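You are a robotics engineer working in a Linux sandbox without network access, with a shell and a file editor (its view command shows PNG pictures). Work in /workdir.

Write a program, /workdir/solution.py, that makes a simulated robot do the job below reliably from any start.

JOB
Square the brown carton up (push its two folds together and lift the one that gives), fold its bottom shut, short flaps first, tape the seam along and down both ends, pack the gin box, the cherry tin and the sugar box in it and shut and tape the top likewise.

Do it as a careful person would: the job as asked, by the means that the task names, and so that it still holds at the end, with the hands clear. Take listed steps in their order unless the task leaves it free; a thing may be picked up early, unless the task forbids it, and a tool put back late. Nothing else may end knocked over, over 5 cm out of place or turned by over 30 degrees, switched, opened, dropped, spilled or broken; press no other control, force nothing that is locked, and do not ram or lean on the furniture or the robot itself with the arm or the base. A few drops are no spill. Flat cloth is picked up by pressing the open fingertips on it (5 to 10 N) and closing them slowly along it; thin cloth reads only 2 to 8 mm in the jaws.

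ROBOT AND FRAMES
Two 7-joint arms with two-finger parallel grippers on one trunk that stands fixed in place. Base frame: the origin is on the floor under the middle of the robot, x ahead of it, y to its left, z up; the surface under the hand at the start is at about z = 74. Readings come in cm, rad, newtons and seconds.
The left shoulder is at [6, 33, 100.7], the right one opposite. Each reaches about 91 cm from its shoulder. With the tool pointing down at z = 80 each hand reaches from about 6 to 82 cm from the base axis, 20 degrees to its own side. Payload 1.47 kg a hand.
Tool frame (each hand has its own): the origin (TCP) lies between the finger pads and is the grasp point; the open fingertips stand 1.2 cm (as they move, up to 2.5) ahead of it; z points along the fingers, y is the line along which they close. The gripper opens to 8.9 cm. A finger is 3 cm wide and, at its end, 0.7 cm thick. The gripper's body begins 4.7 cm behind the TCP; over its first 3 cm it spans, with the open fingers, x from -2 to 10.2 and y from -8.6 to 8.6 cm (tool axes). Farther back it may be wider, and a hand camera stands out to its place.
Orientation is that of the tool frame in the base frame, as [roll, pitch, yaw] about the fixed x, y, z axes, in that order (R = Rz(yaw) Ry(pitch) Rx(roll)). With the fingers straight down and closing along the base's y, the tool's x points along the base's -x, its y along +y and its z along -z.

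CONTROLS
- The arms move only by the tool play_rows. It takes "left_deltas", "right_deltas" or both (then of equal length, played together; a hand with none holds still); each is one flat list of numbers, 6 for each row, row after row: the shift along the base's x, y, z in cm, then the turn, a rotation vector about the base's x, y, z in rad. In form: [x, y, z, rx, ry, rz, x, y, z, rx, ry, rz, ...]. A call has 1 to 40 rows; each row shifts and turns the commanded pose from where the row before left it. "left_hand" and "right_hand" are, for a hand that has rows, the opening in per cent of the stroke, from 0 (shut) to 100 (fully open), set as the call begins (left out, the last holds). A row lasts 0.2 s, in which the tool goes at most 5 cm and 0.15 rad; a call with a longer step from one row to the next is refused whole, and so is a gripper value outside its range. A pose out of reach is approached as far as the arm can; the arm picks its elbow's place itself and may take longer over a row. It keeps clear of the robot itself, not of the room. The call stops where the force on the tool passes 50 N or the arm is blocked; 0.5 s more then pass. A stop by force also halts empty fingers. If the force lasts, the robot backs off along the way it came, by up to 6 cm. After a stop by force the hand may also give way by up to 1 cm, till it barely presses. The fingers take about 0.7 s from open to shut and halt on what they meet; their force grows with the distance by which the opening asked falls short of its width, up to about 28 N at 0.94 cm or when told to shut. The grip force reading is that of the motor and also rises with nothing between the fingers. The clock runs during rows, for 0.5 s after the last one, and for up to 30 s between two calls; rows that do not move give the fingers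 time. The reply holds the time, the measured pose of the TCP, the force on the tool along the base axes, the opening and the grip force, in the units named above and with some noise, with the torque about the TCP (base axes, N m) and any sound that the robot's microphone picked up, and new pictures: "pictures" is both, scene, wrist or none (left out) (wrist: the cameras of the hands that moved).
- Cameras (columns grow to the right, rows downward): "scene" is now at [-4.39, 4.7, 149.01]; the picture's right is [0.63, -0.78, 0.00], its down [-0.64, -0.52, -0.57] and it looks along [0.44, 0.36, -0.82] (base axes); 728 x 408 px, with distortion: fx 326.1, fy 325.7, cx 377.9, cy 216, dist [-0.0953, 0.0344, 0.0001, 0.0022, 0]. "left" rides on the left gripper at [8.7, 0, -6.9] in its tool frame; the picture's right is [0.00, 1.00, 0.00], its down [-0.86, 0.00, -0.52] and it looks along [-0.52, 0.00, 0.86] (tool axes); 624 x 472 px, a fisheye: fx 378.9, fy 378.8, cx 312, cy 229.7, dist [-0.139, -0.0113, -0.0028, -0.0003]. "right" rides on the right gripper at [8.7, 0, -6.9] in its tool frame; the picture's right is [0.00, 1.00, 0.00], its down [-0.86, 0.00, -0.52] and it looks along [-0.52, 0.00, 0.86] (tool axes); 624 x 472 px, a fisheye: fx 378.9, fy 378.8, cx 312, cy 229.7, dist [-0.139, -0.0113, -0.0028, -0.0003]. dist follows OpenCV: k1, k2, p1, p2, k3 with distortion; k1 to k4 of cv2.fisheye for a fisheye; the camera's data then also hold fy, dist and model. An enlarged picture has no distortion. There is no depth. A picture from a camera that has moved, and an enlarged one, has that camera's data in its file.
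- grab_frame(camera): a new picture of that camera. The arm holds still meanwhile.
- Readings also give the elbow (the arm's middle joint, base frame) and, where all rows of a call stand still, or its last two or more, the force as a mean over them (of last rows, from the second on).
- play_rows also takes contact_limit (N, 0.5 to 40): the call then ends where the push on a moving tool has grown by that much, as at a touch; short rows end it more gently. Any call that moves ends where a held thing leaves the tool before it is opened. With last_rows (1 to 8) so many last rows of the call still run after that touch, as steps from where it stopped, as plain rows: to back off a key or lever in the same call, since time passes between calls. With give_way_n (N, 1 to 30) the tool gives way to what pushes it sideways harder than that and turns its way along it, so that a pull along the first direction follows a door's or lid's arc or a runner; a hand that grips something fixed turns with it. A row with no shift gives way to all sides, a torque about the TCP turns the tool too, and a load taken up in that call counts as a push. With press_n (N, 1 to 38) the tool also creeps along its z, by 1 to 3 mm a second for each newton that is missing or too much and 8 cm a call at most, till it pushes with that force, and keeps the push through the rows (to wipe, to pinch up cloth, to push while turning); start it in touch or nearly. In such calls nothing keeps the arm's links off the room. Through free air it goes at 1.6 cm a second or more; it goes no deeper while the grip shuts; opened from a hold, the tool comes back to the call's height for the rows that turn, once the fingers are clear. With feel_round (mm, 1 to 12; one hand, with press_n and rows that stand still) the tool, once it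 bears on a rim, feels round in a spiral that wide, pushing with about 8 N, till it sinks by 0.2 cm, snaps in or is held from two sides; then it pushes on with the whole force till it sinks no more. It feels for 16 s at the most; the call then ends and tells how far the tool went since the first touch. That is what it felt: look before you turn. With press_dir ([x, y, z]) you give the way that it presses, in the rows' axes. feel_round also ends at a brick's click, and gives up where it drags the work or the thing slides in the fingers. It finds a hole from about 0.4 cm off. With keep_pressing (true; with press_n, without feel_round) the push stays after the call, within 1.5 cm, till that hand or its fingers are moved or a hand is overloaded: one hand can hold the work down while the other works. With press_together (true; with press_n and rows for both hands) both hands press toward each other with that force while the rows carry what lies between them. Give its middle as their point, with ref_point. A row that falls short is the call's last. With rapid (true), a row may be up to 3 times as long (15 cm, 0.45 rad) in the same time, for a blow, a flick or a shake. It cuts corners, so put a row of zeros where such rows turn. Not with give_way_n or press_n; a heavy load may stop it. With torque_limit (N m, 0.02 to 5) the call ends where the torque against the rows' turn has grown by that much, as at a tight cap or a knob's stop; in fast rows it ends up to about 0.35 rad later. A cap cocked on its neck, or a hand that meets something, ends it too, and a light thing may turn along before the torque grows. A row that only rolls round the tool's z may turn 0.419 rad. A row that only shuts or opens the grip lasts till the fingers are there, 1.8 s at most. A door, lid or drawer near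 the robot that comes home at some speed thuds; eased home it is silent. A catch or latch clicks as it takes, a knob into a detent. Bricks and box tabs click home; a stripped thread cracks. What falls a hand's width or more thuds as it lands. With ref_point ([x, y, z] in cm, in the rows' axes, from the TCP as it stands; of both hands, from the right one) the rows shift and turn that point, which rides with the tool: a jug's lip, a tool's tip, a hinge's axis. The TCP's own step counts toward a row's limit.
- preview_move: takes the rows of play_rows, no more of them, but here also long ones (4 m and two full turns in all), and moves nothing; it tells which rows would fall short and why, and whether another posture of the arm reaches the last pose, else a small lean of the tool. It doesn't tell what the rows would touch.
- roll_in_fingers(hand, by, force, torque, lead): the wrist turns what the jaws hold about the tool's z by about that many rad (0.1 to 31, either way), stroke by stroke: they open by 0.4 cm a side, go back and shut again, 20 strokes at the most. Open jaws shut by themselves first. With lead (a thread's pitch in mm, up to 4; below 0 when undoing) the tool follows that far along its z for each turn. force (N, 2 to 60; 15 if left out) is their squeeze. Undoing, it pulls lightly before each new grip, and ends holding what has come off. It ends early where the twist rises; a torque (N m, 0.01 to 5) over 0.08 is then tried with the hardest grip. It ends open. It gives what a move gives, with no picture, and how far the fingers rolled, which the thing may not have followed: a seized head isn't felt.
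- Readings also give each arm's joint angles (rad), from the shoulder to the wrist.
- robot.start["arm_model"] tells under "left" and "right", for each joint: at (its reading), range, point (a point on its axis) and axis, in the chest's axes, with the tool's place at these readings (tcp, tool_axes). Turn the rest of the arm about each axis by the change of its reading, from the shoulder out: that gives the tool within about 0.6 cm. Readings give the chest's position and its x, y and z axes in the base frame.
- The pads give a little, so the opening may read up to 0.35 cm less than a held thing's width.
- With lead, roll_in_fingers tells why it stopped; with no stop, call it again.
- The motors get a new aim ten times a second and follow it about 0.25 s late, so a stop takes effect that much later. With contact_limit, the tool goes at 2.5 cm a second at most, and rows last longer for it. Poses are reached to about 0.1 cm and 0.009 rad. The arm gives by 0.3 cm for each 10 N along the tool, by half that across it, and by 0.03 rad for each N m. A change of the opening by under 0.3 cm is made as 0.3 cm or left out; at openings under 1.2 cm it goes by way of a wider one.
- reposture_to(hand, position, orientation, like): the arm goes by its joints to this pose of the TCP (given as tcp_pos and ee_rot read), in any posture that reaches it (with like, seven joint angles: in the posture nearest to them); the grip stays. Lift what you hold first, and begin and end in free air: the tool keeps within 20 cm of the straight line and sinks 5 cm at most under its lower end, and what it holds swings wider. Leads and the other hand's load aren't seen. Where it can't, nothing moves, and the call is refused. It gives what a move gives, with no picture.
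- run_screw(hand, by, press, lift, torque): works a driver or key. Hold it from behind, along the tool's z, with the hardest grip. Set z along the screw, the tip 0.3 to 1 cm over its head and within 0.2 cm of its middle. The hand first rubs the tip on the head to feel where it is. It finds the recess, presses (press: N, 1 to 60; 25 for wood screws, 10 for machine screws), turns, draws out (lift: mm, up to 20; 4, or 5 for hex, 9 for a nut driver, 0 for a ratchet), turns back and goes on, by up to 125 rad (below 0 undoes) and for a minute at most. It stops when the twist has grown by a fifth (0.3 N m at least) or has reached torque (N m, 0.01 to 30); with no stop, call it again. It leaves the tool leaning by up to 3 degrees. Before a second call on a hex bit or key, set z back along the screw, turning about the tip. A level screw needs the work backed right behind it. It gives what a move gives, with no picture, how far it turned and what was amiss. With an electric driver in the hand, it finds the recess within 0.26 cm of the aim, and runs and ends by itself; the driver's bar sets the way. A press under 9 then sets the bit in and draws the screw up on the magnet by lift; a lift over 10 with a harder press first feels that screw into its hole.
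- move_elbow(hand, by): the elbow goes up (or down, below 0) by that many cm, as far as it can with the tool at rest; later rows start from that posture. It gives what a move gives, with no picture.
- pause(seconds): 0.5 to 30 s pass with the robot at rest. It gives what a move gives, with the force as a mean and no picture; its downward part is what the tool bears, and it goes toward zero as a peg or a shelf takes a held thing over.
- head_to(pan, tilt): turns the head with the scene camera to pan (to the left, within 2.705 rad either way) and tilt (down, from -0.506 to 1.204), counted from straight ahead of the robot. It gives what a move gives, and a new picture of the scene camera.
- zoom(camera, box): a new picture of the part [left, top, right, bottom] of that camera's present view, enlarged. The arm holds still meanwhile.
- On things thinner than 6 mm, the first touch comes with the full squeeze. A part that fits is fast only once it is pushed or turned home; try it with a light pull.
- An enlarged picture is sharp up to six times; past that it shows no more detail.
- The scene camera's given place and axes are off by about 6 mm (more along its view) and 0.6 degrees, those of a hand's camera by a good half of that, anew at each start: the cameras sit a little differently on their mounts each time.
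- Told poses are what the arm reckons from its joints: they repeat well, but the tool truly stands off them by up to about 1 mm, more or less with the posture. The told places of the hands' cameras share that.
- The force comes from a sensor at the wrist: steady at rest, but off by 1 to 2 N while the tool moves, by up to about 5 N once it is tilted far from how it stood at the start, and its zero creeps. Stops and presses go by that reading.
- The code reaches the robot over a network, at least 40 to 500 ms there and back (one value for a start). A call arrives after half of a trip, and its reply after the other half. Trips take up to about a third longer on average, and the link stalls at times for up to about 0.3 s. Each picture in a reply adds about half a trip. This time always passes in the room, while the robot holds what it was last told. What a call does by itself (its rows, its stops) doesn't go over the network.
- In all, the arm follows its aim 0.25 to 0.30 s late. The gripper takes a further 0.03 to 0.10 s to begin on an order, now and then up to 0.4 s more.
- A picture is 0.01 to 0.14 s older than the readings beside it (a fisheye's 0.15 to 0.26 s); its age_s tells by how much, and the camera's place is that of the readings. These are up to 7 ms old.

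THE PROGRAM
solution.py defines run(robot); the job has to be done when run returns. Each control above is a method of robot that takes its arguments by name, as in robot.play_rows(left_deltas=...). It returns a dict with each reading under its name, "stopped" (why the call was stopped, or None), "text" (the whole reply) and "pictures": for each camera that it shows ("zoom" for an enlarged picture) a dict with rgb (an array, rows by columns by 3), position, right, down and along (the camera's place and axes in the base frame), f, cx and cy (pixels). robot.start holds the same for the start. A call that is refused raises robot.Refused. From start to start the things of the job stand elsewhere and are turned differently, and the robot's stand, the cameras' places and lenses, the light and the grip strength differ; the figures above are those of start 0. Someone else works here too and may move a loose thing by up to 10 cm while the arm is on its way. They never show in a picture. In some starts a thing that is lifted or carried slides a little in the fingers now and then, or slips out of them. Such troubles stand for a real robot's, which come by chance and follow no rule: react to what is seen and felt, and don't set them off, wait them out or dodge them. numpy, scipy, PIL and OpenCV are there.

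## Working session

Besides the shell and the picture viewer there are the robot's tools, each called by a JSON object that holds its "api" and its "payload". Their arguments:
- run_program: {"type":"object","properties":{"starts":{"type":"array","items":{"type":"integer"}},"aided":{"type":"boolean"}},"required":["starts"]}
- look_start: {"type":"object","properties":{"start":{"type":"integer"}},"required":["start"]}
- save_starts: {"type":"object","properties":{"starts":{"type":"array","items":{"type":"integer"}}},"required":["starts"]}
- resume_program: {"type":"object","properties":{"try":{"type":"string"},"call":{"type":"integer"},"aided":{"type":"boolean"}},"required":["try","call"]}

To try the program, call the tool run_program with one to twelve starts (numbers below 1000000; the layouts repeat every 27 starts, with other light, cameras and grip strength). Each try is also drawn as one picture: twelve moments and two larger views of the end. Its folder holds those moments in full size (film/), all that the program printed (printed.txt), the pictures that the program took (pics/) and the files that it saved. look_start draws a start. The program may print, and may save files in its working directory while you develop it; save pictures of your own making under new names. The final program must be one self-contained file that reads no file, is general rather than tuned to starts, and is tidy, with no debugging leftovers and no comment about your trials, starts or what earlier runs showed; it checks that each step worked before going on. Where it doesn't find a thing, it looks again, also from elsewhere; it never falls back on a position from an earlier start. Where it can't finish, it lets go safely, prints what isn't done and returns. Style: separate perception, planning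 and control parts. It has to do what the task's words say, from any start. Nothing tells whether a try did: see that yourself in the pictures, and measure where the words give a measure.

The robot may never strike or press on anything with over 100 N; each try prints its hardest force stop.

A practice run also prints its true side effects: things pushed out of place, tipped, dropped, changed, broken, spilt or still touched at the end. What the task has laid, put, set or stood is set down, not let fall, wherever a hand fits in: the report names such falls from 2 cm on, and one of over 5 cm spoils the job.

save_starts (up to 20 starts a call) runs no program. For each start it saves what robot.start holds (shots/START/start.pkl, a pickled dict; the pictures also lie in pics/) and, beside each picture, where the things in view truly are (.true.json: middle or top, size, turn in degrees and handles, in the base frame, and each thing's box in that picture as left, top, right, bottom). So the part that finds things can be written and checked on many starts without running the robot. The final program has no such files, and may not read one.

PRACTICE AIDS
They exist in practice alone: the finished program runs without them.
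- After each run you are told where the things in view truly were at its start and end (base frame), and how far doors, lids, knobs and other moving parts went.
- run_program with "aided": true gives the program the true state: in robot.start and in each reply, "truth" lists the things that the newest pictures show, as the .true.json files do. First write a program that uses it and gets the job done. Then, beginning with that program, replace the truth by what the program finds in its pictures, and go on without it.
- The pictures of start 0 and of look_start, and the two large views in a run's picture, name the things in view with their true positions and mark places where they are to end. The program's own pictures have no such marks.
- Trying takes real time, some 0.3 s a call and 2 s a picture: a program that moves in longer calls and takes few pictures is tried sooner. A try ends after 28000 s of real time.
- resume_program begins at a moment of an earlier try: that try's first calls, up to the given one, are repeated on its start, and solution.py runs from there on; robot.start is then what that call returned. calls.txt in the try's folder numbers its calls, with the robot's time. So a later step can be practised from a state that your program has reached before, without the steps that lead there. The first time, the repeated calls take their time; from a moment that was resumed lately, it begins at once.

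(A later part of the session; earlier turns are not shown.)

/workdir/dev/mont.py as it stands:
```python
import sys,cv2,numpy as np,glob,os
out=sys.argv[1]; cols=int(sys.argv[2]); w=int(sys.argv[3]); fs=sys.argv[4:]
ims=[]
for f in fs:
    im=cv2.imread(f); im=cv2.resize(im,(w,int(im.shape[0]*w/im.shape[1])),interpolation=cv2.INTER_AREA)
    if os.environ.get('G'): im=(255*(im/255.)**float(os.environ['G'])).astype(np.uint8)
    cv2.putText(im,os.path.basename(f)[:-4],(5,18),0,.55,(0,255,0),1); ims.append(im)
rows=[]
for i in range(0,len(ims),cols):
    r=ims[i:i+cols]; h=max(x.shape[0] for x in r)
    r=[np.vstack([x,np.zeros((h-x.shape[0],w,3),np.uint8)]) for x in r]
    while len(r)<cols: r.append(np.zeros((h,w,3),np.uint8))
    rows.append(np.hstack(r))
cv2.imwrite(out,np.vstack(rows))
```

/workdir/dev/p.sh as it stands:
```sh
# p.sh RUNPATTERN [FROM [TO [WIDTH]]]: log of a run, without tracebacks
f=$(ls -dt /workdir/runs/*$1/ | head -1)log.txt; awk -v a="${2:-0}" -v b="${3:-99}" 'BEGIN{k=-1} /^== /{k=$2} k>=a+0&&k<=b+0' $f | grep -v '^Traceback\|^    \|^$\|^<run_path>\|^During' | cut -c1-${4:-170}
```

{"api": "run_program", "payload": {"starts": [7,5,6,15,25,0,2,11], "aided": true}}

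```text
start 7: the program ran to its end; ended at 766 s after 442 calls; force stops 0; side effects: none; picture: runs/055_start7/film.png
truly, at the start (base frame, cm): gin box middle [80.5, 38.7, 75.7], turned 42.0 degrees; brown carton inside top [57.3, 11.0, 82.3], turned -90.0 degrees; cherry tin middle [67.5, 36.5, 76.0], turned 156.0 degrees; sugar box middle [49.1, 28.2, 75.7], turned 99.0 degrees; brown carton back bottom flap middle [52.7, -5.0, 75.1], turned to 0.0 degrees (shut 90.0, open 0.0); brown carton front bottom flap middle [52.7, 11.0, 74.2], turned to 0.0 degrees (shut 90.0, open 0.0); brown carton back wall middle [61.8, -5.0, 75.1], turned to 178.0 degrees (shut 90.0, open 0.0); brown carton left bottom flap middle [53.1, 15.0, 74.8], turned to 0.0 degrees (shut 90.0, open 0.0); brown carton left wall middle [61.8, 15.0, 74.8], turned to 2.0 degrees (shut 90.0, open 0.0); brown carton back top flap middle [70.9, -5.0, 75.1], turned to 0.0 degrees (shut 90.0, open 0.0); brown carton front top flap middle [70.9, 11.0, 74.2], turned to 0.0 degrees (shut 90.0, open 0.0); brown carton left top flap middle [70.5, 15.0, 74.8], turned to 0.0 degrees (shut 90.0, open 0.0)
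truly, at the end (base frame, cm): brown carton middle [54.2, 12.1, 79.2], turned -3.0 degrees; gin box middle [53.6, 3.0, 76.4], turned -132.0 degrees; brown carton inside top [53.8, 3.9, 74.8], turned -3.0 degrees; cherry tin middle [61.6, 1.2, 76.7], turned 7.0 degrees; sugar box middle [46.9, 6.4, 76.5], turned 131.0 degrees
truly, parts that move: brown carton back bottom flap turns from 90 (shut) to 0 (open) degrees: 0 at the start, 0 to 90.3 on the way, 90 at the end; brown carton front bottom flap turns from 90 (shut) to 0 (open) degrees: 0 at the start, -0.2 to 90.3 on the way, 90 at the end; brown carton back wall turns from 90 (shut) to 0 (open) degrees: 178 at the start, 45 to 178 on the way, 91.1 at the end; brown carton left bottom flap turns from 90 (shut) to 0 (open) degrees: 0 at the start, 0 to 149.8 on the way, 89.7 at the end; brown carton left wall turns from 90 (shut) to 0 (open) degrees: 2 at the start, 2 to 135 on the way, 88.9 at the end; brown carton back top flap turns from 90 (shut) to 0 (open) degrees: 0 at the start, -0.1 to 90.3 on the way, 90.2 at the end; brown carton front top flap turns from 90 (shut) to 0 (open) degrees: 0 at the start, 0 to 90.3 on the way, 90.3 at the end; brown carton left top flap turns from 90 (shut) to 0 (open) degrees: 0 at the start, -1.5 to 126 on the way, 90 at the end
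END after 20 park call 442 real 1200

start 5: the program ran to its end; ended at 127 s after 67 calls; force stops 0; side effects: none; picture: runs/055_start5/film.png
truly, at the start (base frame, cm): brown carton middle [51.1, 7.3, 74.2], turned -78.0 degrees; gin box middle [66.4, 32.5, 75.7], turned 91.0 degrees; brown carton inside top [46.7, 6.4, 82.3], turned -78.0 degrees; cherry tin middle [50.6, 28.6, 76.0], turned 68.0 degrees; sugar box middle [50.4, 39.0, 75.7], turned -62.0 degrees; brown carton back bottom flap middle [45.5, -10.3, 75.1], turned to 0.0 degrees (shut 90.0, open 0.0); brown carton back wall middle [54.5, -8.3, 75.1], turned to 178.0 degrees (shut 90.0, open 0.0); brown carton front bottom flap middle [42.2, 5.4, 74.2], turned to 0.0 degrees (shut 90.0, open 0.0); brown carton left bottom flap middle [41.7, 9.4, 74.8], turned to 0.0 degrees (shut 90.0, open 0.0); brown carton left wall middle [50.2, 11.2, 74.8], turned to 2.0 degrees (shut 90.0, open 0.0); brown carton back top flap middle [63.4, -6.4, 75.1], turned to 0.0 degrees (shut 90.0, open 0.0); brown carton front top flap middle [60.0, 9.3, 74.2], turned to 0.0 degrees (shut 90.0, open 0.0); brown carton left top flap middle [58.8, 13.1, 74.8], turned to 0.0 degrees (shut 90.0, open 0.0); red tape gun middle [66.6, -25.7, 76.9], turned -17.0 degrees
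truly, at the end (base frame, cm): brown carton middle [49.6, 2.3, 74.2], turned -77.0 degrees; gin box middle [66.4, 32.5, 75.7], turned 91.0 degrees; cherry tin middle [50.6, 28.6, 76.0], turned 68.0 degrees; sugar box middle [50.4, 39.0, 75.7], turned -62.0 degrees; brown carton left wall middle [46.8, 14.4, 82.4], turned to 91.7 degrees (shut 90.0, open 0.0); brown carton left bottom flap middle [38.3, 12.5, 82.4], turned to 0.0 degrees (shut 90.0, open 0.0); brown carton left top flap middle [55.4, 16.4, 82.4], turned to 0.0 degrees (shut 90.0, open 0.0); brown carton right wall middle [52.2, -9.3, 82.4], turned to 91.7 degrees (shut 90.0, open 0.0); brown carton back wall middle [49.5, 2.8, 90.5], turned to 88.3 degrees (shut 90.0, open 0.0); brown carton right top flap middle [60.8, -7.4, 82.4], turned to -0.0 degrees (shut 90.0, open 0.0); brown carton back bottom flap middle [40.6, 0.8, 90.5], turned to 0.0 degrees (shut 90.0, open 0.0); brown carton right bottom flap middle [43.7, -11.3, 82.4], turned to -0.0 degrees (shut 90.0, open 0.0); brown carton back top flap middle [58.4, 4.8, 90.5], turned to 0.0 degrees (shut 90.0, open 0.0); red tape gun middle [66.6, -25.7, 76.9], turned -17.0 degrees; brown carton front bottom flap middle [40.7, 0.3, 74.2], turned to 0.1 degrees (shut 90.0, open 0.0); brown carton front top flap middle [58.5, 4.3, 74.2], turned to 0.1 degrees (shut 90.0, open 0.0)
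truly, parts that move: brown carton back bottom flap turns from 90 (shut) to 0 (open) degrees: 0 at the start, 0 to 0 on the way, 0 at the end; brown carton back wall turns from 90 (shut) to 0 (open) degrees: 178 at the start, 45 to 178 on the way, 88.3 at the end; brown carton front bottom flap turns from 90 (shut) to 0 (open) degrees: 0 at the start, 0 to 0.1 on the way, 0.1 at the end; brown carton left bottom flap turns from 90 (shut) to 0 (open) degrees: 0 at the start, 0 to 0 on the way, 0 at the end; brown carton left wall turns from 90 (shut) to 0 (open) degrees: 2 at the start, 2 to 135 on the way, 91.7 at the end; brown carton back top flap turns from 90 (shut) to 0 (open) degrees: 0 at the start, 0 to 0 on the way, 0 at the end; brown carton front top flap turns from 90 (shut) to 0 (open) degrees: 0 at the start, 0 to 0.1 on the way, 0.1 at the end; brown carton left top flap turns from 90 (shut) to 0 (open) degrees: 0 at the start, 0 to 0 on the way, 0 at the end
SOUND 61 the left forearm leant on something, up to 16 N [0.757, -0.291, -0.195, 3.051, 0.578, -0.707, 1.401] [0.431, 0.148, -0.007, 1.792, -0.213, 1.248, 0.269]
Beginning a step anew: a move did not get to its end: stopped (left hand): the arm was blocked; the commanded pose is now the measured one.
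SOUND 66 the left forearm leant on something, up to 58 N [0.757, -0.295, -0.093, 3.019, 0.712, -0.674, 1.335] [0.431, 0.148, -0.007, 1.792, -0.213, 1.248, 0.269]
FAILED in 2 stand_up
END after 2 stand_up call 67 real 200

start 6: the program ran to its end; ended at 721 s after 417 calls; force stops 0; side effects: none; picture: runs/055_start6/film.png
truly, at the start (base frame, cm): brown carton middle [50.6, 10.9, 74.2], turned -59.0 degrees; gin box middle [60.0, 31.0, 75.7], turned -2.0 degrees; brown carton inside top [46.8, 8.6, 82.3], turned -59.0 degrees; cherry tin middle [59.0, 40.6, 76.0], turned 140.0 degrees; sugar box middle [47.4, 34.4, 75.7], turned 101.0 degrees; brown carton front bottom flap middle [42.7, 6.2, 74.2], turned to 0.0 degrees (shut 90.0, open 0.0); brown carton back bottom flap middle [50.9, -7.5, 75.1], turned to 0.0 degrees (shut 90.0, open 0.0); brown carton left bottom flap middle [41.0, 9.9, 74.8], turned to 0.0 degrees (shut 90.0, open 0.0); brown carton back wall middle [58.8, -2.8, 75.1], turned to 178.0 degrees (shut 90.0, open 0.0); brown carton left wall middle [48.5, 14.4, 74.8], turned to 2.0 degrees (shut 90.0, open 0.0); brown carton front top flap middle [58.4, 15.6, 74.2], turned to 0.0 degrees (shut 90.0, open 0.0); brown carton left top flap middle [56.1, 18.8, 74.8], turned to 0.0 degrees (shut 90.0, open 0.0); brown carton back top flap middle [66.6, 1.8, 75.1], turned to 0.0 degrees (shut 90.0, open 0.0); red tape gun middle [58.2, -27.5, 76.9], turned 11.0 degrees
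truly, at the end (base frame, cm): brown carton middle [48.6, 13.9, 79.2], turned 10.0 degrees; gin box middle [48.8, 5.9, 76.4], turned -120.0 degrees; brown carton inside top [50.0, 5.8, 74.8], turned 10.0 degrees; cherry tin middle [41.7, 6.0, 76.7], turned -175.0 degrees; sugar box middle [56.9, 4.2, 76.5], turned -35.0 degrees
truly, parts that move: brown carton front bottom flap turns from 90 (shut) to 0 (open) degrees: 0 at the start, -0.1 to 90.3 on the way, 90 at the end; brown carton back bottom flap turns from 90 (shut) to 0 (open) degrees: 0 at the start, 0 to 90.3 on the way, 90 at the end; brown carton left bottom flap turns from 90 (shut) to 0 (open) degrees: 0 at the start, 0 to 150.8 on the way, 89.7 at the end; brown carton back wall turns from 90 (shut) to 0 (open) degrees: 178 at the start, 45 to 178 on the way, 91 at the end; brown carton left wall turns from 90 (shut) to 0 (open) degrees: 2 at the start, 2 to 135 on the way, 89 at the end; brown carton front top flap turns from 90 (shut) to 0 (open) degrees: 0 at the start, 0 to 90.3 on the way, 90.3 at the end; brown carton left top flap turns from 90 (shut) to 0 (open) degrees: 0 at the start, 0 to 124.7 on the way, 90 at the end; brown carton back top flap turns from 90 (shut) to 0 (open) degrees: 0 at the start, 0 to 90.3 on the way, 90.2 at the end
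END after 20 park call 417 real 1144

start 15: the program ran to its end; ended at 880 s after 445 calls; force stops 0; side effects: none; picture: runs/055_start15/film.png
truly, at the start (base frame, cm): gin box middle [72.2, 42.8, 75.7], turned 170.0 degrees; brown carton inside top [62.0, 18.3, 82.3], turned -109.0 degrees; cherry tin middle [59.4, 36.4, 76.0], turned 153.0 degrees; sugar box middle [58.4, 45.0, 75.7], turned -3.0 degrees; brown carton back bottom flap middle [52.3, 4.7, 75.1], turned to 0.0 degrees (shut 90.0, open 0.0); brown carton right bottom flap middle [51.4, 0.8, 74.5], turned to -0.0 degrees (shut 90.0, open 0.0); brown carton back wall middle [61.0, 1.7, 75.1], turned to 178.0 degrees (shut 90.0, open 0.0); brown carton back top flap middle [69.6, -1.3, 75.1], turned to 0.0 degrees (shut 90.0, open 0.0); brown carton front bottom flap middle [57.6, 19.8, 74.2], turned to 0.0 degrees (shut 90.0, open 0.0); brown carton left bottom flap middle [59.3, 23.5, 74.8], turned to 0.0 degrees (shut 90.0, open 0.0); brown carton left wall middle [67.6, 20.6, 74.8], turned to 2.0 degrees (shut 90.0, open 0.0); brown carton front top flap middle [74.9, 13.8, 74.2], turned to 0.0 degrees (shut 90.0, open 0.0)
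truly, at the end (base frame, cm): brown carton middle [61.3, 6.2, 79.2], turned -10.0 degrees; gin box middle [57.7, -2.4, 76.3], turned 119.0 degrees; cherry tin middle [50.9, -2.7, 76.7], turned -113.0 degrees; sugar box middle [66.0, -0.5, 76.5], turned -147.0 degrees
truly, parts that move: brown carton back bottom flap turns from 90 (shut) to 0 (open) degrees: 0 at the start, -1.5 to 90.3 on the way, 90 at the end; brown carton right bottom flap turns from 90 (shut) to 0 (open) degrees: -0 at the start, -0 to 150.4 on the way, 89.7 at the end; brown carton back wall turns from 90 (shut) to 0 (open) degrees: 178 at the start, 45 to 178 on the way, 91.1 at the end; brown carton back top flap turns from 90 (shut) to 0 (open) degrees: 0 at the start, -0.1 to 90.3 on the way, 90.2 at the end; brown carton front bottom flap turns from 90 (shut) to 0 (open) degrees: 0 at the start, -1.5 to 90.3 on the way, 90 at the end; brown carton left bottom flap turns from 90 (shut) to 0 (open) degrees: 0 at the start, 0 to 147.7 on the way, 89.7 at the end; brown carton left wall turns from 90 (shut) to 0 (open) degrees: 2 at the start, 2 to 135 on the way, 88.9 at the end; brown carton front top flap turns from 90 (shut) to 0 (open) degrees: 0 at the start, 0 to 90.3 on the way, 90.3 at the end
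Beginning a step anew: something is in the way of a hand.
END after 20 park call 445 real 1335

start 25: the program ran to its end; ended at 899 s after 454 calls; force stops 0; side effects: none; picture: runs/055_start25/film.png
truly, at the start (base frame, cm): brown carton middle [60.5, 14.4, 74.2], turned -91.0 degrees; gin box middle [84.0, 43.7, 75.7], turned 23.0 degrees; brown carton inside top [56.1, 14.5, 82.3], turned -91.0 degrees; cherry tin middle [71.9, 36.9, 76.0], turned -160.0 degrees; sugar box middle [61.1, 35.5, 75.7], turned -170.0 degrees; brown carton back bottom flap middle [51.1, -1.4, 75.1], turned to 0.0 degrees (shut 90.0, open 0.0); brown carton back wall middle [60.3, -1.6, 75.1], turned to 178.0 degrees (shut 90.0, open 0.0); brown carton front bottom flap middle [51.4, 14.5, 74.2], turned to 0.0 degrees (shut 90.0, open 0.0); brown carton back top flap middle [69.4, -1.8, 75.1], turned to 0.0 degrees (shut 90.0, open 0.0); brown carton left bottom flap middle [51.9, 18.5, 74.8], turned to 0.0 degrees (shut 90.0, open 0.0); brown carton left wall middle [60.6, 18.4, 74.8], turned to 2.0 degrees (shut 90.0, open 0.0); brown carton front top flap middle [69.7, 14.2, 74.2], turned to 0.0 degrees (shut 90.0, open 0.0); brown carton left top flap middle [69.4, 18.2, 74.8], turned to 0.0 degrees (shut 90.0, open 0.0); red tape gun middle [73.2, -24.2, 76.9], turned -4.0 degrees
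truly, at the end (base frame, cm): brown carton middle [61.3, 5.7, 79.2], turned -11.0 degrees; gin box middle [57.9, -2.6, 76.4], turned 123.0 degrees; cherry tin middle [51.0, -3.2, 76.7], turned -64.0 degrees; sugar box middle [65.9, -0.8, 76.5], turned 34.0 degrees
truly, parts that move: brown carton back bottom flap turns from 90 (shut) to 0 (open) degrees: 0 at the start, 0 to 90.3 on the way, 90 at the end; brown carton back wall turns from 90 (shut) to 0 (open) degrees: 178 at the start, 45 to 178 on the way, 91.1 at the end; brown carton front bottom flap turns from 90 (shut) to 0 (open) degrees: 0 at the start, -0.4 to 90.3 on the way, 90 at the end; brown carton back top flap turns from 90 (shut) to 0 (open) degrees: 0 at the start, -0.1 to 90.3 on the way, 90.2 at the end; brown carton left bottom flap turns from 90 (shut) to 0 (open) degrees: 0 at the start, 0 to 149.2 on the way, 89.7 at the end; brown carton left wall turns from 90 (shut) to 0 (open) degrees: 2 at the start, 2 to 135 on the way, 88.9 at the end; brown carton front top flap turns from 90 (shut) to 0 (open) degrees: 0 at the start, 0 to 90.3 on the way, 90.2 at the end; brown carton left top flap turns from 90 (shut) to 0 (open) degrees: 0 at the start, 0 to 122.5 on the way, 89.9 at the end
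END after 20 park call 454 real 1403

start 0: the program ran to its end; ended at 521 s after 338 calls; force stops 0; side effects: none; picture: runs/055_start0/film.png
truly, at the start (base frame, cm): brown carton middle [39.5, 23.5, 74.2], turned -70.0 degrees; gin box middle [53.4, 53.3, 75.7], turned -89.0 degrees; brown carton inside top [35.4, 21.9, 82.3], turned -70.0 degrees; cherry tin middle [39.7, 45.9, 76.0], turned -32.0 degrees; sugar box middle [62.4, 52.1, 75.7], turned -66.0 degrees; brown carton back wall middle [45.1, 8.5, 75.1], turned to 178.0 degrees (shut 90.0, open 0.0); brown carton back top flap middle [53.7, 11.7, 75.1], turned to 0.0 degrees (shut 90.0, open 0.0); brown carton back bottom flap middle [36.5, 5.3, 75.1], turned to 0.0 degrees (shut 90.0, open 0.0); brown carton left bottom flap middle [29.9, 24.2, 74.8], turned to 0.0 degrees (shut 90.0, open 0.0); brown carton left wall middle [38.1, 27.2, 74.8], turned to 2.0 degrees (shut 90.0, open 0.0); brown carton front top flap middle [48.1, 26.6, 74.2], turned to 0.0 degrees (shut 90.0, open 0.0); brown carton front bottom flap middle [31.0, 20.3, 74.2], turned to 0.0 degrees (shut 90.0, open 0.0); red tape gun middle [53.2, -12.4, 76.9], turned -11.0 degrees; brown carton left top flap middle [46.3, 30.3, 74.8], turned to 0.0 degrees (shut 90.0, open 0.0)
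truly, at the end (base frame, cm): brown carton middle [46.0, 9.6, 79.2], turned 179.0 degrees; gin box middle [53.4, 53.3, 75.7], turned -89.0 degrees; brown carton inside top [46.2, 17.8, 74.8], turned 179.0 degrees; cherry tin middle [39.7, 45.9, 76.0], turned -32.0 degrees; sugar box middle [62.4, 52.1, 75.7], turned -66.0 degrees; brown carton back top flap middle [45.7, 26.0, 88.4], turned to 0.4 degrees (shut 90.0, open 0.0); brown carton back wall middle [45.7, 26.0, 79.2], turned to 92.4 degrees (shut 90.0, open 0.0); brown carton back bottom flap middle [45.6, 21.9, 74.2], turned to 90.2 degrees (shut 90.0, open 0.0); brown carton left top flap middle [58.0, 17.5, 88.0], turned to 0.0 degrees (shut 90.0, open 0.0); brown carton left wall middle [58.0, 17.5, 79.2], turned to 87.6 degrees (shut 90.0, open 0.0); brown carton left bottom flap middle [54.0, 17.5, 74.6], turned to 89.9 degrees (shut 90.0, open 0.0); brown carton right bottom flap middle [37.7, 18.1, 74.6], turned to 89.9 degrees (shut 90.0, open 0.0); brown carton right top flap middle [33.7, 18.1, 88.0], turned to 1.2 degrees (shut 90.0, open 0.0); brown carton right wall middle [33.7, 18.1, 79.2], turned to 87.6 degrees (shut 90.0, open 0.0); brown carton front bottom flap middle [46.1, 13.7, 74.2], turned to 90.2 degrees (shut 90.0, open 0.0); brown carton front top flap middle [46.0, 9.7, 88.4], turned to 0.9 degrees (shut 90.0, open 0.0)
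truly, parts that move: brown carton back wall turns from 90 (shut) to 0 (open) degrees: 178 at the start, 45 to 178 on the way, 92.4 at the end; brown carton back top flap turns from 90 (shut) to 0 (open) degrees: 0 at the start, 0 to 0.9 on the way, 0.4 at the end; brown carton back bottom flap turns from 90 (shut) to 0 (open) degrees: 0 at the start, 0 to 90.3 on the way, 90.2 at the end; brown carton left bottom flap turns from 90 (shut) to 0 (open) degrees: 0 at the start, 0 to 151.7 on the way, 89.9 at the end; brown carton left wall turns from 90 (shut) to 0 (open) degrees: 2 at the start, 2 to 135 on the way, 87.6 at the end; brown carton front top flap turns from 90 (shut) to 0 (open) degrees: 0 at the start, 0 to 1.1 on the way, 0.9 at the end; brown carton front bottom flap turns from 90 (shut) to 0 (open) degrees: 0 at the start, -0.4 to 90.3 on the way, 90.2 at the end; brown carton left top flap turns from 90 (shut) to 0 (open) degrees: 0 at the start, 0 to 0 on the way, 0 at the end
Beginning a step anew: the gin box could not be got at.
Beginning a step anew: the gin box could not be got at.
Beginning a step anew: the gin box could not be got at.
FAILED in 10 pack gin box
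END after 10 pack gin box call 338 real 836

start 2: the program ran to its end; ended at 568 s after 274 calls; force stops 0; side effects: kit sugar is still touched; picture: runs/055_start2/film.png
truly, at the start (base frame, cm): brown carton middle [56.7, 10.7, 74.2], turned -97.0 degrees; gin box middle [69.2, 39.9, 75.7], turned 172.0 degrees; brown carton inside top [52.3, 11.2, 82.3], turned -97.0 degrees; cherry tin middle [54.4, 35.3, 76.0], turned 61.0 degrees; sugar box middle [44.2, 34.0, 75.7], turned -68.0 degrees; brown carton back bottom flap middle [45.6, -4.0, 75.1], turned to 0.0 degrees (shut 90.0, open 0.0); brown carton back wall middle [54.7, -5.2, 75.1], turned to 178.0 degrees (shut 90.0, open 0.0); brown carton back top flap middle [63.7, -6.4, 75.1], turned to 0.0 degrees (shut 90.0, open 0.0); brown carton front bottom flap middle [47.6, 11.8, 74.2], turned to 0.0 degrees (shut 90.0, open 0.0); brown carton left bottom flap middle [48.5, 15.7, 74.8], turned to 0.0 degrees (shut 90.0, open 0.0); brown carton left wall middle [57.2, 14.6, 74.8], turned to 2.0 degrees (shut 90.0, open 0.0); red tape gun middle [61.3, -26.1, 76.9], turned 5.0 degrees; brown carton front top flap middle [65.7, 9.5, 74.2], turned to 0.0 degrees (shut 90.0, open 0.0); brown carton left top flap middle [65.9, 13.5, 74.8], turned to 0.0 degrees (shut 90.0, open 0.0)
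truly, at the end (base frame, cm): brown carton middle [47.5, -4.0, 79.2], turned 178.0 degrees; gin box middle [47.9, 5.2, 76.4], turned 47.0 degrees; brown carton inside top [47.7, 4.2, 74.8], turned 178.0 degrees; cherry tin middle [39.5, 6.8, 76.7], turned 94.0 degrees; sugar box middle [43.8, 32.4, 81.0], turned -69.0 degrees; brown carton back wall middle [47.4, 12.4, 79.2], turned to 92.2 degrees (shut 90.0, open 0.0); brown carton back top flap middle [47.4, 12.3, 88.4], turned to 0.4 degrees (shut 90.0, open 0.0); brown carton back bottom flap middle [47.3, 8.3, 74.2], turned to 90.1 degrees (shut 90.0, open 0.0); brown carton right bottom flap middle [39.3, 4.6, 74.6], turned to 89.9 degrees (shut 90.0, open 0.0); brown carton right wall middle [35.3, 4.5, 79.2], turned to 87.8 degrees (shut 90.0, open 0.0); brown carton right top flap middle [35.3, 4.5, 88.0], turned to 0.3 degrees (shut 90.0, open 0.0); brown carton left bottom flap middle [55.6, 3.8, 74.6], turned to 89.9 degrees (shut 90.0, open 0.0); brown carton left wall middle [59.6, 3.9, 79.2], turned to 87.8 degrees (shut 90.0, open 0.0); brown carton left top flap middle [59.6, 3.9, 88.0], turned to 0.0 degrees (shut 90.0, open 0.0); brown carton front bottom flap middle [47.6, 0.1, 74.2], turned to 90.2 degrees (shut 90.0, open 0.0); brown carton front top flap middle [47.5, -3.9, 88.4], turned to 1.2 degrees (shut 90.0, open 0.0)
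truly, parts that move: brown carton back bottom flap turns from 90 (shut) to 0 (open) degrees: 0 at the start, 0 to 90.3 on the way, 90.1 at the end; brown carton back wall turns from 90 (shut) to 0 (open) degrees: 178 at the start, 45 to 178 on the way, 92.2 at the end; brown carton back top flap turns from 90 (shut) to 0 (open) degrees: 0 at the start, 0 to 1 on the way, 0.4 at the end; brown carton front bottom flap turns from 90 (shut) to 0 (open) degrees: 0 at the start, -0.1 to 90.3 on the way, 90.2 at the end; brown carton left bottom flap turns from 90 (shut) to 0 (open) degrees: 0 at the start, 0 to 150.5 on the way, 89.9 at the end; brown carton left wall turns from 90 (shut) to 0 (open) degrees: 2 at the start, 2 to 135 on the way, 87.8 at the end; brown carton front top flap turns from 90 (shut) to 0 (open) degrees: 0 at the start, 0 to 1.2 on the way, 1.2 at the end; brown carton left top flap turns from 90 (shut) to 0 (open) degrees: 0 at the start, 0 to 0 on the way, 0 at the end
SOUND 270 the left forearm leant on something, up to 92 N [-1.843, 0.073, 1.855, 2.536, -0.138, 0.63, -1.059] [0.038, -0.939, -0.016, 2.18, -0.009, 1.899, -0.236]
Beginning a step anew: a move did not get to its end: stopped in row 4 (left hand): the arm was blocked (forearm on something outside); the commanded pose is now the measured one.
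SOUND 272 the left forearm leant on something, up to 9 N [-1.843, 0.073, 1.855, 2.536, -0.138, 0.628, -1.059] [0.038, -0.939, -0.017, 2.18, -0.01, 1.901, -0.236]
SOUND 273 the left forearm leant on something, up to 60 N [-1.836, 0.084, 1.894, 2.536, -0.187, 0.648, -0.993] [0.038, -0.939, -0.017, 2.18, -0.01, 1.901, -0.236]
FAILED in 12 pack sugar box
END after 12 pack sugar box call 274 real 882

start 11: the program ran to its end; ended at 975 s after 503 calls; force stops 0; side effects: kit taper on the floor; picture: runs/055_start11/film.png
truly, at the start (base frame, cm): gin box middle [68.6, 40.5, 75.7], turned -122.0 degrees; brown carton inside top [56.7, 18.9, 82.3], turned -96.0 degrees; cherry tin middle [55.1, 37.9, 76.0], turned 75.0 degrees; sugar box middle [43.1, 39.7, 75.7], turned 179.0 degrees; brown carton back bottom flap middle [50.3, 3.5, 75.1], turned to 0.0 degrees (shut 90.0, open 0.0); brown carton back wall middle [59.3, 2.5, 75.1], turned to 178.0 degrees (shut 90.0, open 0.0); brown carton front bottom flap middle [52.0, 19.4, 74.2], turned to 0.0 degrees (shut 90.0, open 0.0); brown carton left bottom flap middle [52.9, 23.4, 74.8], turned to 0.0 degrees (shut 90.0, open 0.0); brown carton left wall middle [61.6, 22.4, 74.8], turned to 2.0 degrees (shut 90.0, open 0.0); brown carton back top flap middle [68.4, 1.5, 75.1], turned to 0.0 degrees (shut 90.0, open 0.0)
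truly, at the end (base frame, cm): brown carton middle [49.6, 13.6, 79.2], turned 2.0 degrees; gin box middle [48.3, 4.6, 76.4], turned 136.0 degrees; brown carton inside top [49.9, 5.4, 74.8], turned 2.0 degrees; cherry tin middle [41.6, 2.4, 76.7], turned -171.0 degrees; sugar box middle [56.6, 8.6, 76.5], turned 48.0 degrees; brown carton back top flap middle [50.4, 0.1, 87.2], turned to 44.1 degrees (shut 90.0, open 0.0); brown carton front top flap middle [49.7, 10.4, 86.7], turned to 53.1 degrees (shut 90.0, open 0.0); brown carton right top flap middle [58.2, 5.7, 84.1], turned to 87.7 degrees (shut 90.0, open 0.0); brown carton left top flap middle [41.9, 5.2, 84.0], turned to 88.2 degrees (shut 90.0, open 0.0); brown carton back wall middle [50.5, -2.7, 79.2], turned to 91.1 degrees (shut 90.0, open 0.0); brown carton right wall middle [62.2, 5.9, 79.2], turned to 88.9 degrees (shut 90.0, open 0.0); brown carton left wall middle [37.9, 4.9, 79.2], turned to 88.9 degrees (shut 90.0, open 0.0); brown carton back bottom flap middle [50.3, 1.3, 74.2], turned to 90.0 degrees (shut 90.0, open 0.0); brown carton front bottom flap middle [49.7, 9.5, 74.2], turned to 90.0 degrees (shut 90.0, open 0.0); brown carton right bottom flap middle [58.1, 5.7, 74.5], turned to 89.7 degrees (shut 90.0, open 0.0); brown carton left bottom flap middle [41.9, 5.2, 74.5], turned to 89.7 degrees (shut 90.0, open 0.0)
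truly, parts that move: brown carton back bottom flap turns from 90 (shut) to 0 (open) degrees: 0 at the start, 0 to 90.3 on the way, 90 at the end; brown carton back wall turns from 90 (shut) to 0 (open) degrees: 178 at the start, 45 to 178 on the way, 91.1 at the end; brown carton front bottom flap turns from 90 (shut) to 0 (open) degrees: 0 at the start, 0 to 90.3 on the way, 90 at the end; brown carton left bottom flap turns from 90 (shut) to 0 (open) degrees: 0 at the start, 0 to 151 on the way, 89.7 at the end; brown carton left wall turns from 90 (shut) to 0 (open) degrees: 2 at the start, 2 to 135 on the way, 88.9 at the end; brown carton back top flap turns from 90 (shut) to 0 (open) degrees: 0 at the start, -0.1 to 90.3 on the way, 44.1 at the end; brown carton left top flap turns from 90 (shut) to 0 (open) degrees: 0 at the start, 0 to 124.5 on the way, 88.2 at the end; brown carton front top flap turns from 90 (shut) to 0 (open) degrees: 0 at the start, -0.1 to 90.3 on the way, 53.1 at the end
SOUND 248 heard: thud
Beginning a step anew: a move did not get to its end: stopped in row 7 (left hand): the held thing left the tool; the commanded pose is now the measured one.
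Beginning a step anew: a move did not get to its end: stopped in row 8 (right hand): the held thing left the tool; the commanded pose is now the measured one.
SOUND 467 heard: thud
Beginning a step anew: a move did not get to its end: stopped in row 2 (right hand): the held thing left the tool; the commanded pose is now the measured one.
Beginning a step anew: the tape gun is not to be seen.
FAILED in 18 tape
END after 18 tape call 503 real 1479
```

```bash
cd /workdir; sh dev/p.sh 055_start5 0 2 200 | grep -v "^  roll\|^drag t\|  #" | tail -22; echo; sh dev/p.sh 055_start2 12 12 200 | grep -v "^  roll\|^drag t\|  #" | head -20; echo; grep -h "close" runs/055_start*/log.txt | wc -l;  grep -c "close" runs/055_start*/log.txt; grep -h "^room" runs/055_start{2,5}/log.txt | cut -c1-40
```

```text
swing left -1.49 [ 0.95 -0.27 -0.35  3.1   0.53 -0.87  1.55] 1
SOUND 61 the left forearm leant on something, up to 16 N [0.757, -0.291, -0.195, 3.051, 0.578, -0.707, 1.401] [0.431, 0.148, -0.007, 1.792, -0.213, 1.248, 0.269]
  close 61 left win ball 0 -0.8 [ 0.76 -0.29 -0.2   3.05  0.58 -0.71  1.4 ]
Beginning a step anew: a move did not get to its end: stopped (left hand): the arm was blocked; the commanded pose is now the measured one.
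  File "solution.py", line 1286, in swing
  File "solution.py", line 1274, in reposture
TROUBLE t 118.5 | l [44.81, 21.93, 94.48] F[-0.8, 3.0, 0.6] w0.0 | r [54.17, -16.15, 99.14] F[0.0, -0.1, 0.0] w0.0
  close 63 left win ball 0 -0.8 [ 0.76 -0.29 -0.2   3.05  0.58 -0.7   1.4 ]
  close 64 left win ball 0 -0.8 [ 0.76 -0.29 -0.2   3.05  0.58 -0.7   1.4 ]
  close 65 left win ball 0 -0.8 [ 0.76 -0.29 -0.2   3.05  0.58 -0.7   1.4 ]
SOUND 66 the left forearm leant on something, up to 58 N [0.757, -0.295, -0.093, 3.019, 0.712, -0.674, 1.335] [0.431, 0.148, -0.007, 1.792, -0.213, 1.248, 0.269]
  close 66 left win ball 0 -0.0 [ 0.76 -0.29 -0.09  3.02  0.71 -0.67  1.33]
STOP stopped in row 2 (left hand): the arm was blocked (forearm on something outside); the commanded pose is now the measured one
at t 126.8 | l [44.43, 20.17, 94.86] F[-0.4, 2.9, 0.6] w2.01 | r [54.18, -16.16, 99.13] F[0.0, -0.2, 0.0] w2.01
  File "solution.py", line 1344, in swing
  File "solution.py", line 1286, in swing
  File "solution.py", line 1274, in reposture
  File "solution.py", line 1389, in withdraw
  File "solution.py", line 1224, in ease
  File "solution.py", line 1215, in move
FAILED in 2 stand_up
END after 2 stand_up call 67 real 200

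== 12 pack sugar box call 261 t 546.1
carton (47.2 4.4 -0.9) -> (47.1 4.4 -1.0) q0.84 h0.00 k1.00 
grasp sugar box (44.2 34.1 -67.3)
sight sugar box (44.2 34.1 -67.3) (44.2 34.0 -67.7) 0.82
SOUND 270 the left forearm leant on something, up to 92 N [-1.843, 0.073, 1.855, 2.536, -0.138, 0.63, -1.059] [0.038, -0.939, -0.016, 2.18, -0.009, 1.899, -0.236]
  close 270 left win ball 0 -0.7 [-1.84  0.07  1.85  2.54 -0.14  0.63 -1.06]
STOP stopped in row 4 (left hand): the arm was blocked (forearm on something outside); the commanded pose is now the measured one
at t 563.7 | l [44.61, 32.31, 82.21] F[-0.1, -0.1, -1.5] w5.0 | r [23.0, -33.0, 115.97] F[-0.4, 0.2, -0.1] w4.96
Beginning a step anew: a move did not get to its end: stopped in row 4 (left hand): the arm was blocked (forearm on something outside); the commanded pose is now the measured one.
  File "solution.py", line 1885, in pick
  File "solution.py", line 1215, in move
TROUBLE t 563.7 | l [44.61, 32.31, 82.21] F[-0.1, -0.1, -1.5] w5.0 | r [23.0, -33.0, 115.97] F[-0.4, 0.2, -0.1] w4.96
SOUND 272 the left forearm leant on something, up to 9 N [-1.843, 0.073, 1.855, 2.536, -0.138, 0.628, -1.059] [0.038, -0.939, -0.017, 2.18, -0.01, 1.901, -0.236]
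  close 272 left win ball 0 -0.7 [-1.84  0.07  1.85  2.54 -0.14  0.63 -1.06]
SOUND 273 the left forearm leant on something, up to 60 N [-1.836, 0.084, 1.894, 2.536, -0.187, 0.648, -0.993] [0.038, -0.939, -0.017, 2.18, -0.01, 1.901, -0.236]
  close 273 left win ball 0 -0.8 [-1.84  0.08  1.89  2.54 -0.19  0.65 -0.99]
STOP stopped in row 1 (left hand): the arm was blocked (forearm on something outside); the commanded pose is now the measured one
at t 567.6 | l [44.29, 30.93, 82.35] F[0.1, 0.3, -1.6] w5.0 | r [22.98, -32.98, 115.98] F[-0.3, 0.0, -0.3] w4.96
  File "solution.py", line 1926, in pack
  File "solution.py", line 1885, in pick

10
runs/055_start0/log.txt:0
runs/055_start11/log.txt:0
runs/055_start15/log.txt:0
runs/055_start2/log.txt:4
runs/055_start25/log.txt:0
runs/055_start5/log.txt:5
runs/055_start6/log.txt:1
runs/055_start7/log.txt:0
room 37.5 46.25 (79.0 10.6 -17.0) fix [ 
room 38.25 46.25 (86.8 12.2 -1.0) fix [ 
```

```bash
cd /workdir; sh dev/p.sh 055_start0 10 10 200 | grep -v "^  roll\|^drag t\|  #" | head -14; echo;  sh dev/p.sh 055_start11 10 18 200 | grep -v "^  #" | grep -B7 -A9 "Beginning" | cut -c1-180 | head -90
```

```text
== 10 pack gin box call 223 t 361.4
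carton (45.9 17.7 -0.9) -> (45.9 17.7 -0.8) q0.98 h0.00 k1.00 err 0.02 -0.12 z79.2 yaw -1.9
grasp gin box None
drag gin box (53.7 53.4 -88.5) (54.0 47.8 -88.5)
choose [ 1.15  1.15  1.15 -2.49  4.39]
sight gin box (53.7 53.4 -88.5) (53.6 47.9 -89.0) 0.9
grasp gin box (53.6 47.9 -89.0)
sight gin box (53.6 47.9 -89.0) (53.6 53.6 -89.4) 0.86
grasp gin box None
drag gin box (53.6 53.6 -89.4) (54.0 47.8 -89.4)
choose [ 1.02  1.02  1.02 -2.58  4.26]
sight gin box (53.6 53.6 -89.4) (53.6 48.1 -88.7) 0.9
grasp gin box (53.6 48.1 -88.7)
sight gin box (53.6 48.1 -88.7) (53.6 53.6 -89.5) 0.88

== 11 pack cherry tin call 239 t 483.9
carton (48.9 9.8 -0.0) -> (48.0 9.7 0.2) q0.87 h0.00 k0.99 
grasp cherry tin (55.2 38.0 -70.0)
sight cherry tin (55.2 38.0 1.5) (55.1 38.0 5.4) 0.87
SOUND 248 heard: thud
STOP stopped in row 7 (left hand): the held thing left the tool; the commanded pose is now the measured one
at t 501.1 | l [55.36, 36.01, 96.63] F[-0.2, -0.6, -0.5] w0.0 | r [23.01, -32.95, 115.98] F[-1.0, 0.3, -0.1] w4.96
Beginning a step anew: a move did not get to its end: stopped in row 7 (left hand): the held thing left the tool; the commanded pose is now the measured one.
  File "solution.py", line 1885, in pick
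  File "solution.py", line 1215, in move
TROUBLE t 501.1 | l [55.36, 36.01, 96.63] F[-0.2, -0.6, -0.5] w0.0 | r [23.01, -32.95, 115.98] F[-1.0, 0.3, -0.1] w4.96
carton (48.0 9.7 0.2) -> (48.1 9.7 0.2) q0.87 h0.00 k1.00 
grasp cherry tin (55.1 38.0 -70.0)
sight cherry tin (55.1 38.0 -69.6) (55.3 37.5 -68.2) 0.87
picked t 523.3 | l [55.45, 34.94, 100.82] F[-0.3, -0.9, -1.9] w5.57 | r [23.01, -32.95, 115.99] F[-0.9, 0.3, 0.1] w4.96
  in hand [0.06 0.02 0.  ] yaw -29.98 tilt 0
choose [7.93]
--
carton (49.9 5.7 2.6) -> (50.2 5.9 2.3) q0.93 h0.02 k0.99 err 0.31 0.09 z79.2 yaw 1.1
bent t 720.1 | l [42.73, 7.15, 87.57] F[1.6, -0.5, 4.5] w0.0 | r [23.02, -32.99, 116.04] F[-0.8, 0.5, 0.2] w0.0
== 18 tape call 353 t 727.0
carton (50.2 5.9 2.3) -> (50.1 5.3 2.5) q0.93 h0.00 k0.95 
sight tape gun (58.9 -24.0 -5.1) (58.9 -23.9 -5.0) 0.95
STOP stopped in row 8 (right hand): the held thing left the tool; the commanded pose is now the measured one
at t 759.1 | l [23.05, 32.0, 116.0] F[0.0, -0.2, -0.8] w0.0 | r [56.15, -17.86, 102.03] F[-1.0, 0.4, 0.5] w0.0
Beginning a step anew: a move did not get to its end: stopped in row 8 (right hand): the held thing left the tool; the commanded pose is now the measured one.
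  File "solution.py", line 1724, in carry_gun
  File "solution.py", line 1215, in move
TROUBLE t 759.1 | l [23.05, 32.0, 116.0] F[0.0, -0.2, -0.8] w0.0 | r [56.15, -17.86, 102.03] F[-1.0, 0.4, 0.5] w0.0
carton (50.1 5.3 2.5) -> (50.1 5.4 2.4) q0.93 h0.00 k1.00 
sight tape gun (58.9 -23.9 -5.0) (51.1 -18.5 -14.8) 0.6
sight tape gun (51.1 -18.5 -14.8) (51.2 -18.4 -15.1) 0.94
weights [-1.1  0.4 -3.9] [-1.2  0.4 -4.3] [ 1.02  0.41 -1.11  1.54  1.17  1.5   1.27]
  slip h [ 0.1   0.06 -1.34] about v -12.5 about w -0.5
choose [6.06]
--
  roll [37.76  4.84 80.66] 50 F [-1.1 -1.5  8.7] err [ 4.76  0.2  -1.07]
  roll [37.76  4.84 80.66] 50 F [-1.1 -1.5  8.7] err [ 5.    0.21 -1.07]
  roll [37.76  4.84 80.66] 50 F [-1.  -1.8  9. ] err [ 5.24  0.22 -1.07]
  roll [37.76  4.84 80.66] 50 F [-1.2 -2.   8.3] err [ 5.48  0.23 -1.07]
SOUND 467 heard: thud
STOP stopped in row 2 (right hand): the held thing left the tool; the commanded pose is now the measured one
at t 908.5 | l [48.6, 12.05, 87.18] F[-1.8, 1.3, 6.0] w0.0 | r [30.52, 5.13, 93.98] F[-1.0, -0.2, 0.0] w0.0
Beginning a step anew: a move did not get to its end: stopped in row 2 (right hand): the held thing left the tool; the commanded pose is now the measured one.
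  File "solution.py", line 1304, in run
  File "solution.py", line 1215, in move
TROUBLE t 908.5 | l [48.6, 12.05, 87.18] F[-1.8, 1.3, 6.0] w0.0 | r [30.52, 5.13, 93.98] F[-1.0, -0.2, 0.0] w0.0
carton (50.1 5.4 2.4) -> (50.6 5.5 2.9) q0.90 h0.00 k0.99 
sight tape gun (51.2 -18.4 -15.1) (29.1 -11.8 46.9) 0.0
find tape gun (41.5 3.9 -17.7) 0.04
find tape gun (40.3 8.6 -50.0) 0.0
find tape gun (83.5 -43.3 -78.2) 0.0
Beginning a step anew: the tape gun is not to be seen.
  File "solution.py", line 1480, in sight
  File "solution.py", line 1472, in find
TROUBLE t 946.9 | l [23.03, 31.97, 116.03] F[0.3, -0.3, -1.0] w1.99 | r [50.59, 5.47, 103.02] F[-0.8, 0.1, 0.1] w8.87
carton (50.6 5.5 2.9) -> (50.6 5.4 2.8) q0.90 h0.00 k1.00 
sight tape gun (51.2 -18.4 -15.1) (29.1 -11.8 46.9) 0.0
find tape gun (41.1 3.9 -17.3) 0.04
find tape gun (40.5 8.5 -50.0) 0.0
find tape gun (81.9 -43.5 -74.1) 0.0
  File "solution.py", line 1707, in take_gun
```

```bash
cd /workdir; ls runs/055_start11/pics/*right.png | tail -16 | xargs -n1 basename | tr '\n' ' '; ls runs/055_start0/pics/*left.png | head -9 | xargs -n1 basename| tr '\n' ' '; sh dev/p.sh 055_start11 18 18 200 | sed -n 14,50p | cut -c1-130;  sh dev/p.sh 055_start5 2 2 200 | head -5
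```

```text
154_right.png 193_right.png 207_right.png 220_right.png 230_right.png 401_right.png 425_right.png 428_right.png 445_right.png 479_right.png 524_right.png 529_right.png 532_right.png 540_right.png 545_right.png 548_right.png 000_left.png 010_left.png 014_left.png 263_left.png 266_left.png 269_left.png 272_left.png 275_left.png 279_left.png weights [-1.1  0.4 -3.9] [-1.2  0.4 -4.3] [ 1.02  0.41 -1.11  1.54  1.17  1.5   1.27]
  slip h [ 0.1   0.06 -1.34] about v -12.5 about w -0.5
choose [6.06]
carton (50.1 5.4 2.4) -> (50.6 5.5 3.0) q0.96 h0.39 k0.98 err 0.54 0.13 z79.2 yaw 0.6
held t 827.7 | l [39.78, 4.73, 87.2] F[-1.1, 0.3, 9.9] w3.84 | r [61.08, -8.65, 110.85] F[-1.1, 0.1, -4.1] w2.2
  #  bB=90 bT=90 bW=91 fB=90 fT=90 lB=90 lT=90 lW=89 rB=90 rT=90 | ([49.5, 13.6, 79.2], 2.0, 90)
  roll [62.5   5.87 79.16] 7 F [3.7 0.9 0.4] err [0. 0. 0.]
  roll [62.5   5.87 81.56] 7 F [ 3.7 -0.1 -0.1] err [-0.09 -0.    0.  ]
  roll [62.5   5.87 83.86] 7 F [ 3.5 -0.3  1.7] err [-0.18 -0.01  0.  ]
  roll [62.5   5.87 83.86] 7 F [ 4.2 -0.5  1.9] err [-0.3  -0.01  0.  ]
  roll [62.25  5.86 84.41] 10 F [0.99 0.   1.77] err [-0.32 -0.01  0.  ]
  roll [61.9   5.84 84.56] 12 F [ 0.19 -0.2   0.15] err [-0.32 -0.01  0.  ]
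  roll [61.9   5.84 84.56] 12 F [ 0.29 -0.5   1.05] err [-0.32 -0.01 -0.18]
  roll [61.9   5.84 84.56] 12 F [-0.01 -0.7   4.35] err [-0.32 -0.01 -0.34]
  roll [59.63  5.75 84.56] 12 F [ 1.19 -0.4   7.45] err [-0.32 -0.01 -0.41]
  roll [56.63  5.62 84.56] 12 F [ 1.39 -0.5   7.85] err [-0.32 -0.01 -0.43]
aside t 861.4 | l [48.48, 12.05, 86.83] F[-3.4, 1.3, 9.6] w0.0 | r [55.36, 6.08, 104.82] F[-0.2, 0.1, 3.7] w2.2
  #  bB=90 bT=53 bW=91 fB=90 fT=90 lB=90 lT=90 lW=89 rT=90 rW=89 | ([49.5, 13.6, 79.2], 2.0, 90)
  slip h [ 0.14  0.01 -1.43] about v -12.3 about w 0.7
  roll [53.13  5.48 84.56] 20 F [6.87 1.4  4.26] err [-0.32 -0.01 -0.43]
  roll [48.14  5.27 84.56] 32 F [ 8.44 -2.1   2.65] err [-0.32 -0.01 -0.5 ]
  roll [48.14  5.27 84.56] 32 F [ 7.34 -2.9   4.65] err [-0.32 -0.01 -0.66]
  roll [43.14  5.07 84.56] 44 F [ 0.21 -0.5   2.24] err [-0.32 -0.01 -0.71]
  roll [43.14  5.07 84.56] 44 F [-0.39 -0.1   4.74] err [-0.32 -0.01 -0.95]
  roll [38.76  4.89 84.56] 50 F [ 0.6 -0.7  3.4] err [-0.32 -0.01 -0.97]
  roll [38.76  4.89 84.56] 50 F [-0.2 -0.4  5.6] err [-0.32 -0.01 -1.13]
  roll [37.61  4.84 83.76] 50 F [-0.7 -0.7  7.7] err [-0.32 -0.01 -1.07]
  roll [37.76  4.84 83.46] 50 F [-0.7 -0.9  8. ] err [-0.32 -0.01 -1.07]
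  roll [37.76  4.84 83.46] 50 F [-1.1 -0.5  7.9] err [-0.05 -0.   -1.07]
  roll [37.76  4.84 83.46] 50 F [-0.7 -0.5  8. ] err [ 0.19  0.01 -1.07]
  roll [37.76  4.84 83.46] 50 F [-0.9 -0.4  7.7] err [ 0.46  0.02 -1.07]
  roll [37.76  4.84 83.46] 50 F [-0.8 -0.7  7.6] err [ 0.72  0.03 -1.07]
  roll [37.76  4.84 83.46] 50 F [-0.9 -0.9  7.9] err [ 0.98  0.04 -1.07]
  roll [37.76  4.84 83.46] 50 F [-1.  -0.9  7.9] err [ 1.24  0.05 -1.07]
  roll [37.76  4.84 83.46] 50 F [-1.  -0.8  7.8] err [ 1.49  0.06 -1.07]
  roll [37.76  4.84 82.16] 50 F [-0.8 -1.3  7.4] err [ 1.73  0.07 -1.07]
  roll [37.76  4.84 82.16] 50 F [-1.3 -1.5  8. ] err [ 2.    0.08 -1.07]
== 2 stand_up call 59 t 112.2
choose [-2.49 -2.86 -3.29 -6.13 -2.51]
swing left -1.49 [ 0.95 -0.27 -0.35  3.1   0.53 -0.87  1.55] 1
SOUND 61 the left forearm leant on something, up to 16 N [0.757, -0.291, -0.195, 3.051, 0.578, -0.707, 1.401] [0.431, 0.148, -0.007, 1.792, -0.213, 1.248, 0.269]
  close 61 left win ball 0 -0.8 [ 0.76 -0.29 -0.2   3.05  0.58 -0.71  1.4 ]
```

```bash
cd /workdir; R=runs/055_start11/pics; python3 dev/mont.py pics/a.png 3 420 $R/154_right.png $R/428_right.png $R/445_right.png  $R/479_right.png runs/055_start0/pics/263_left.png runs/055_start0/pics/266_left.png
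```

```text
(no output)
```

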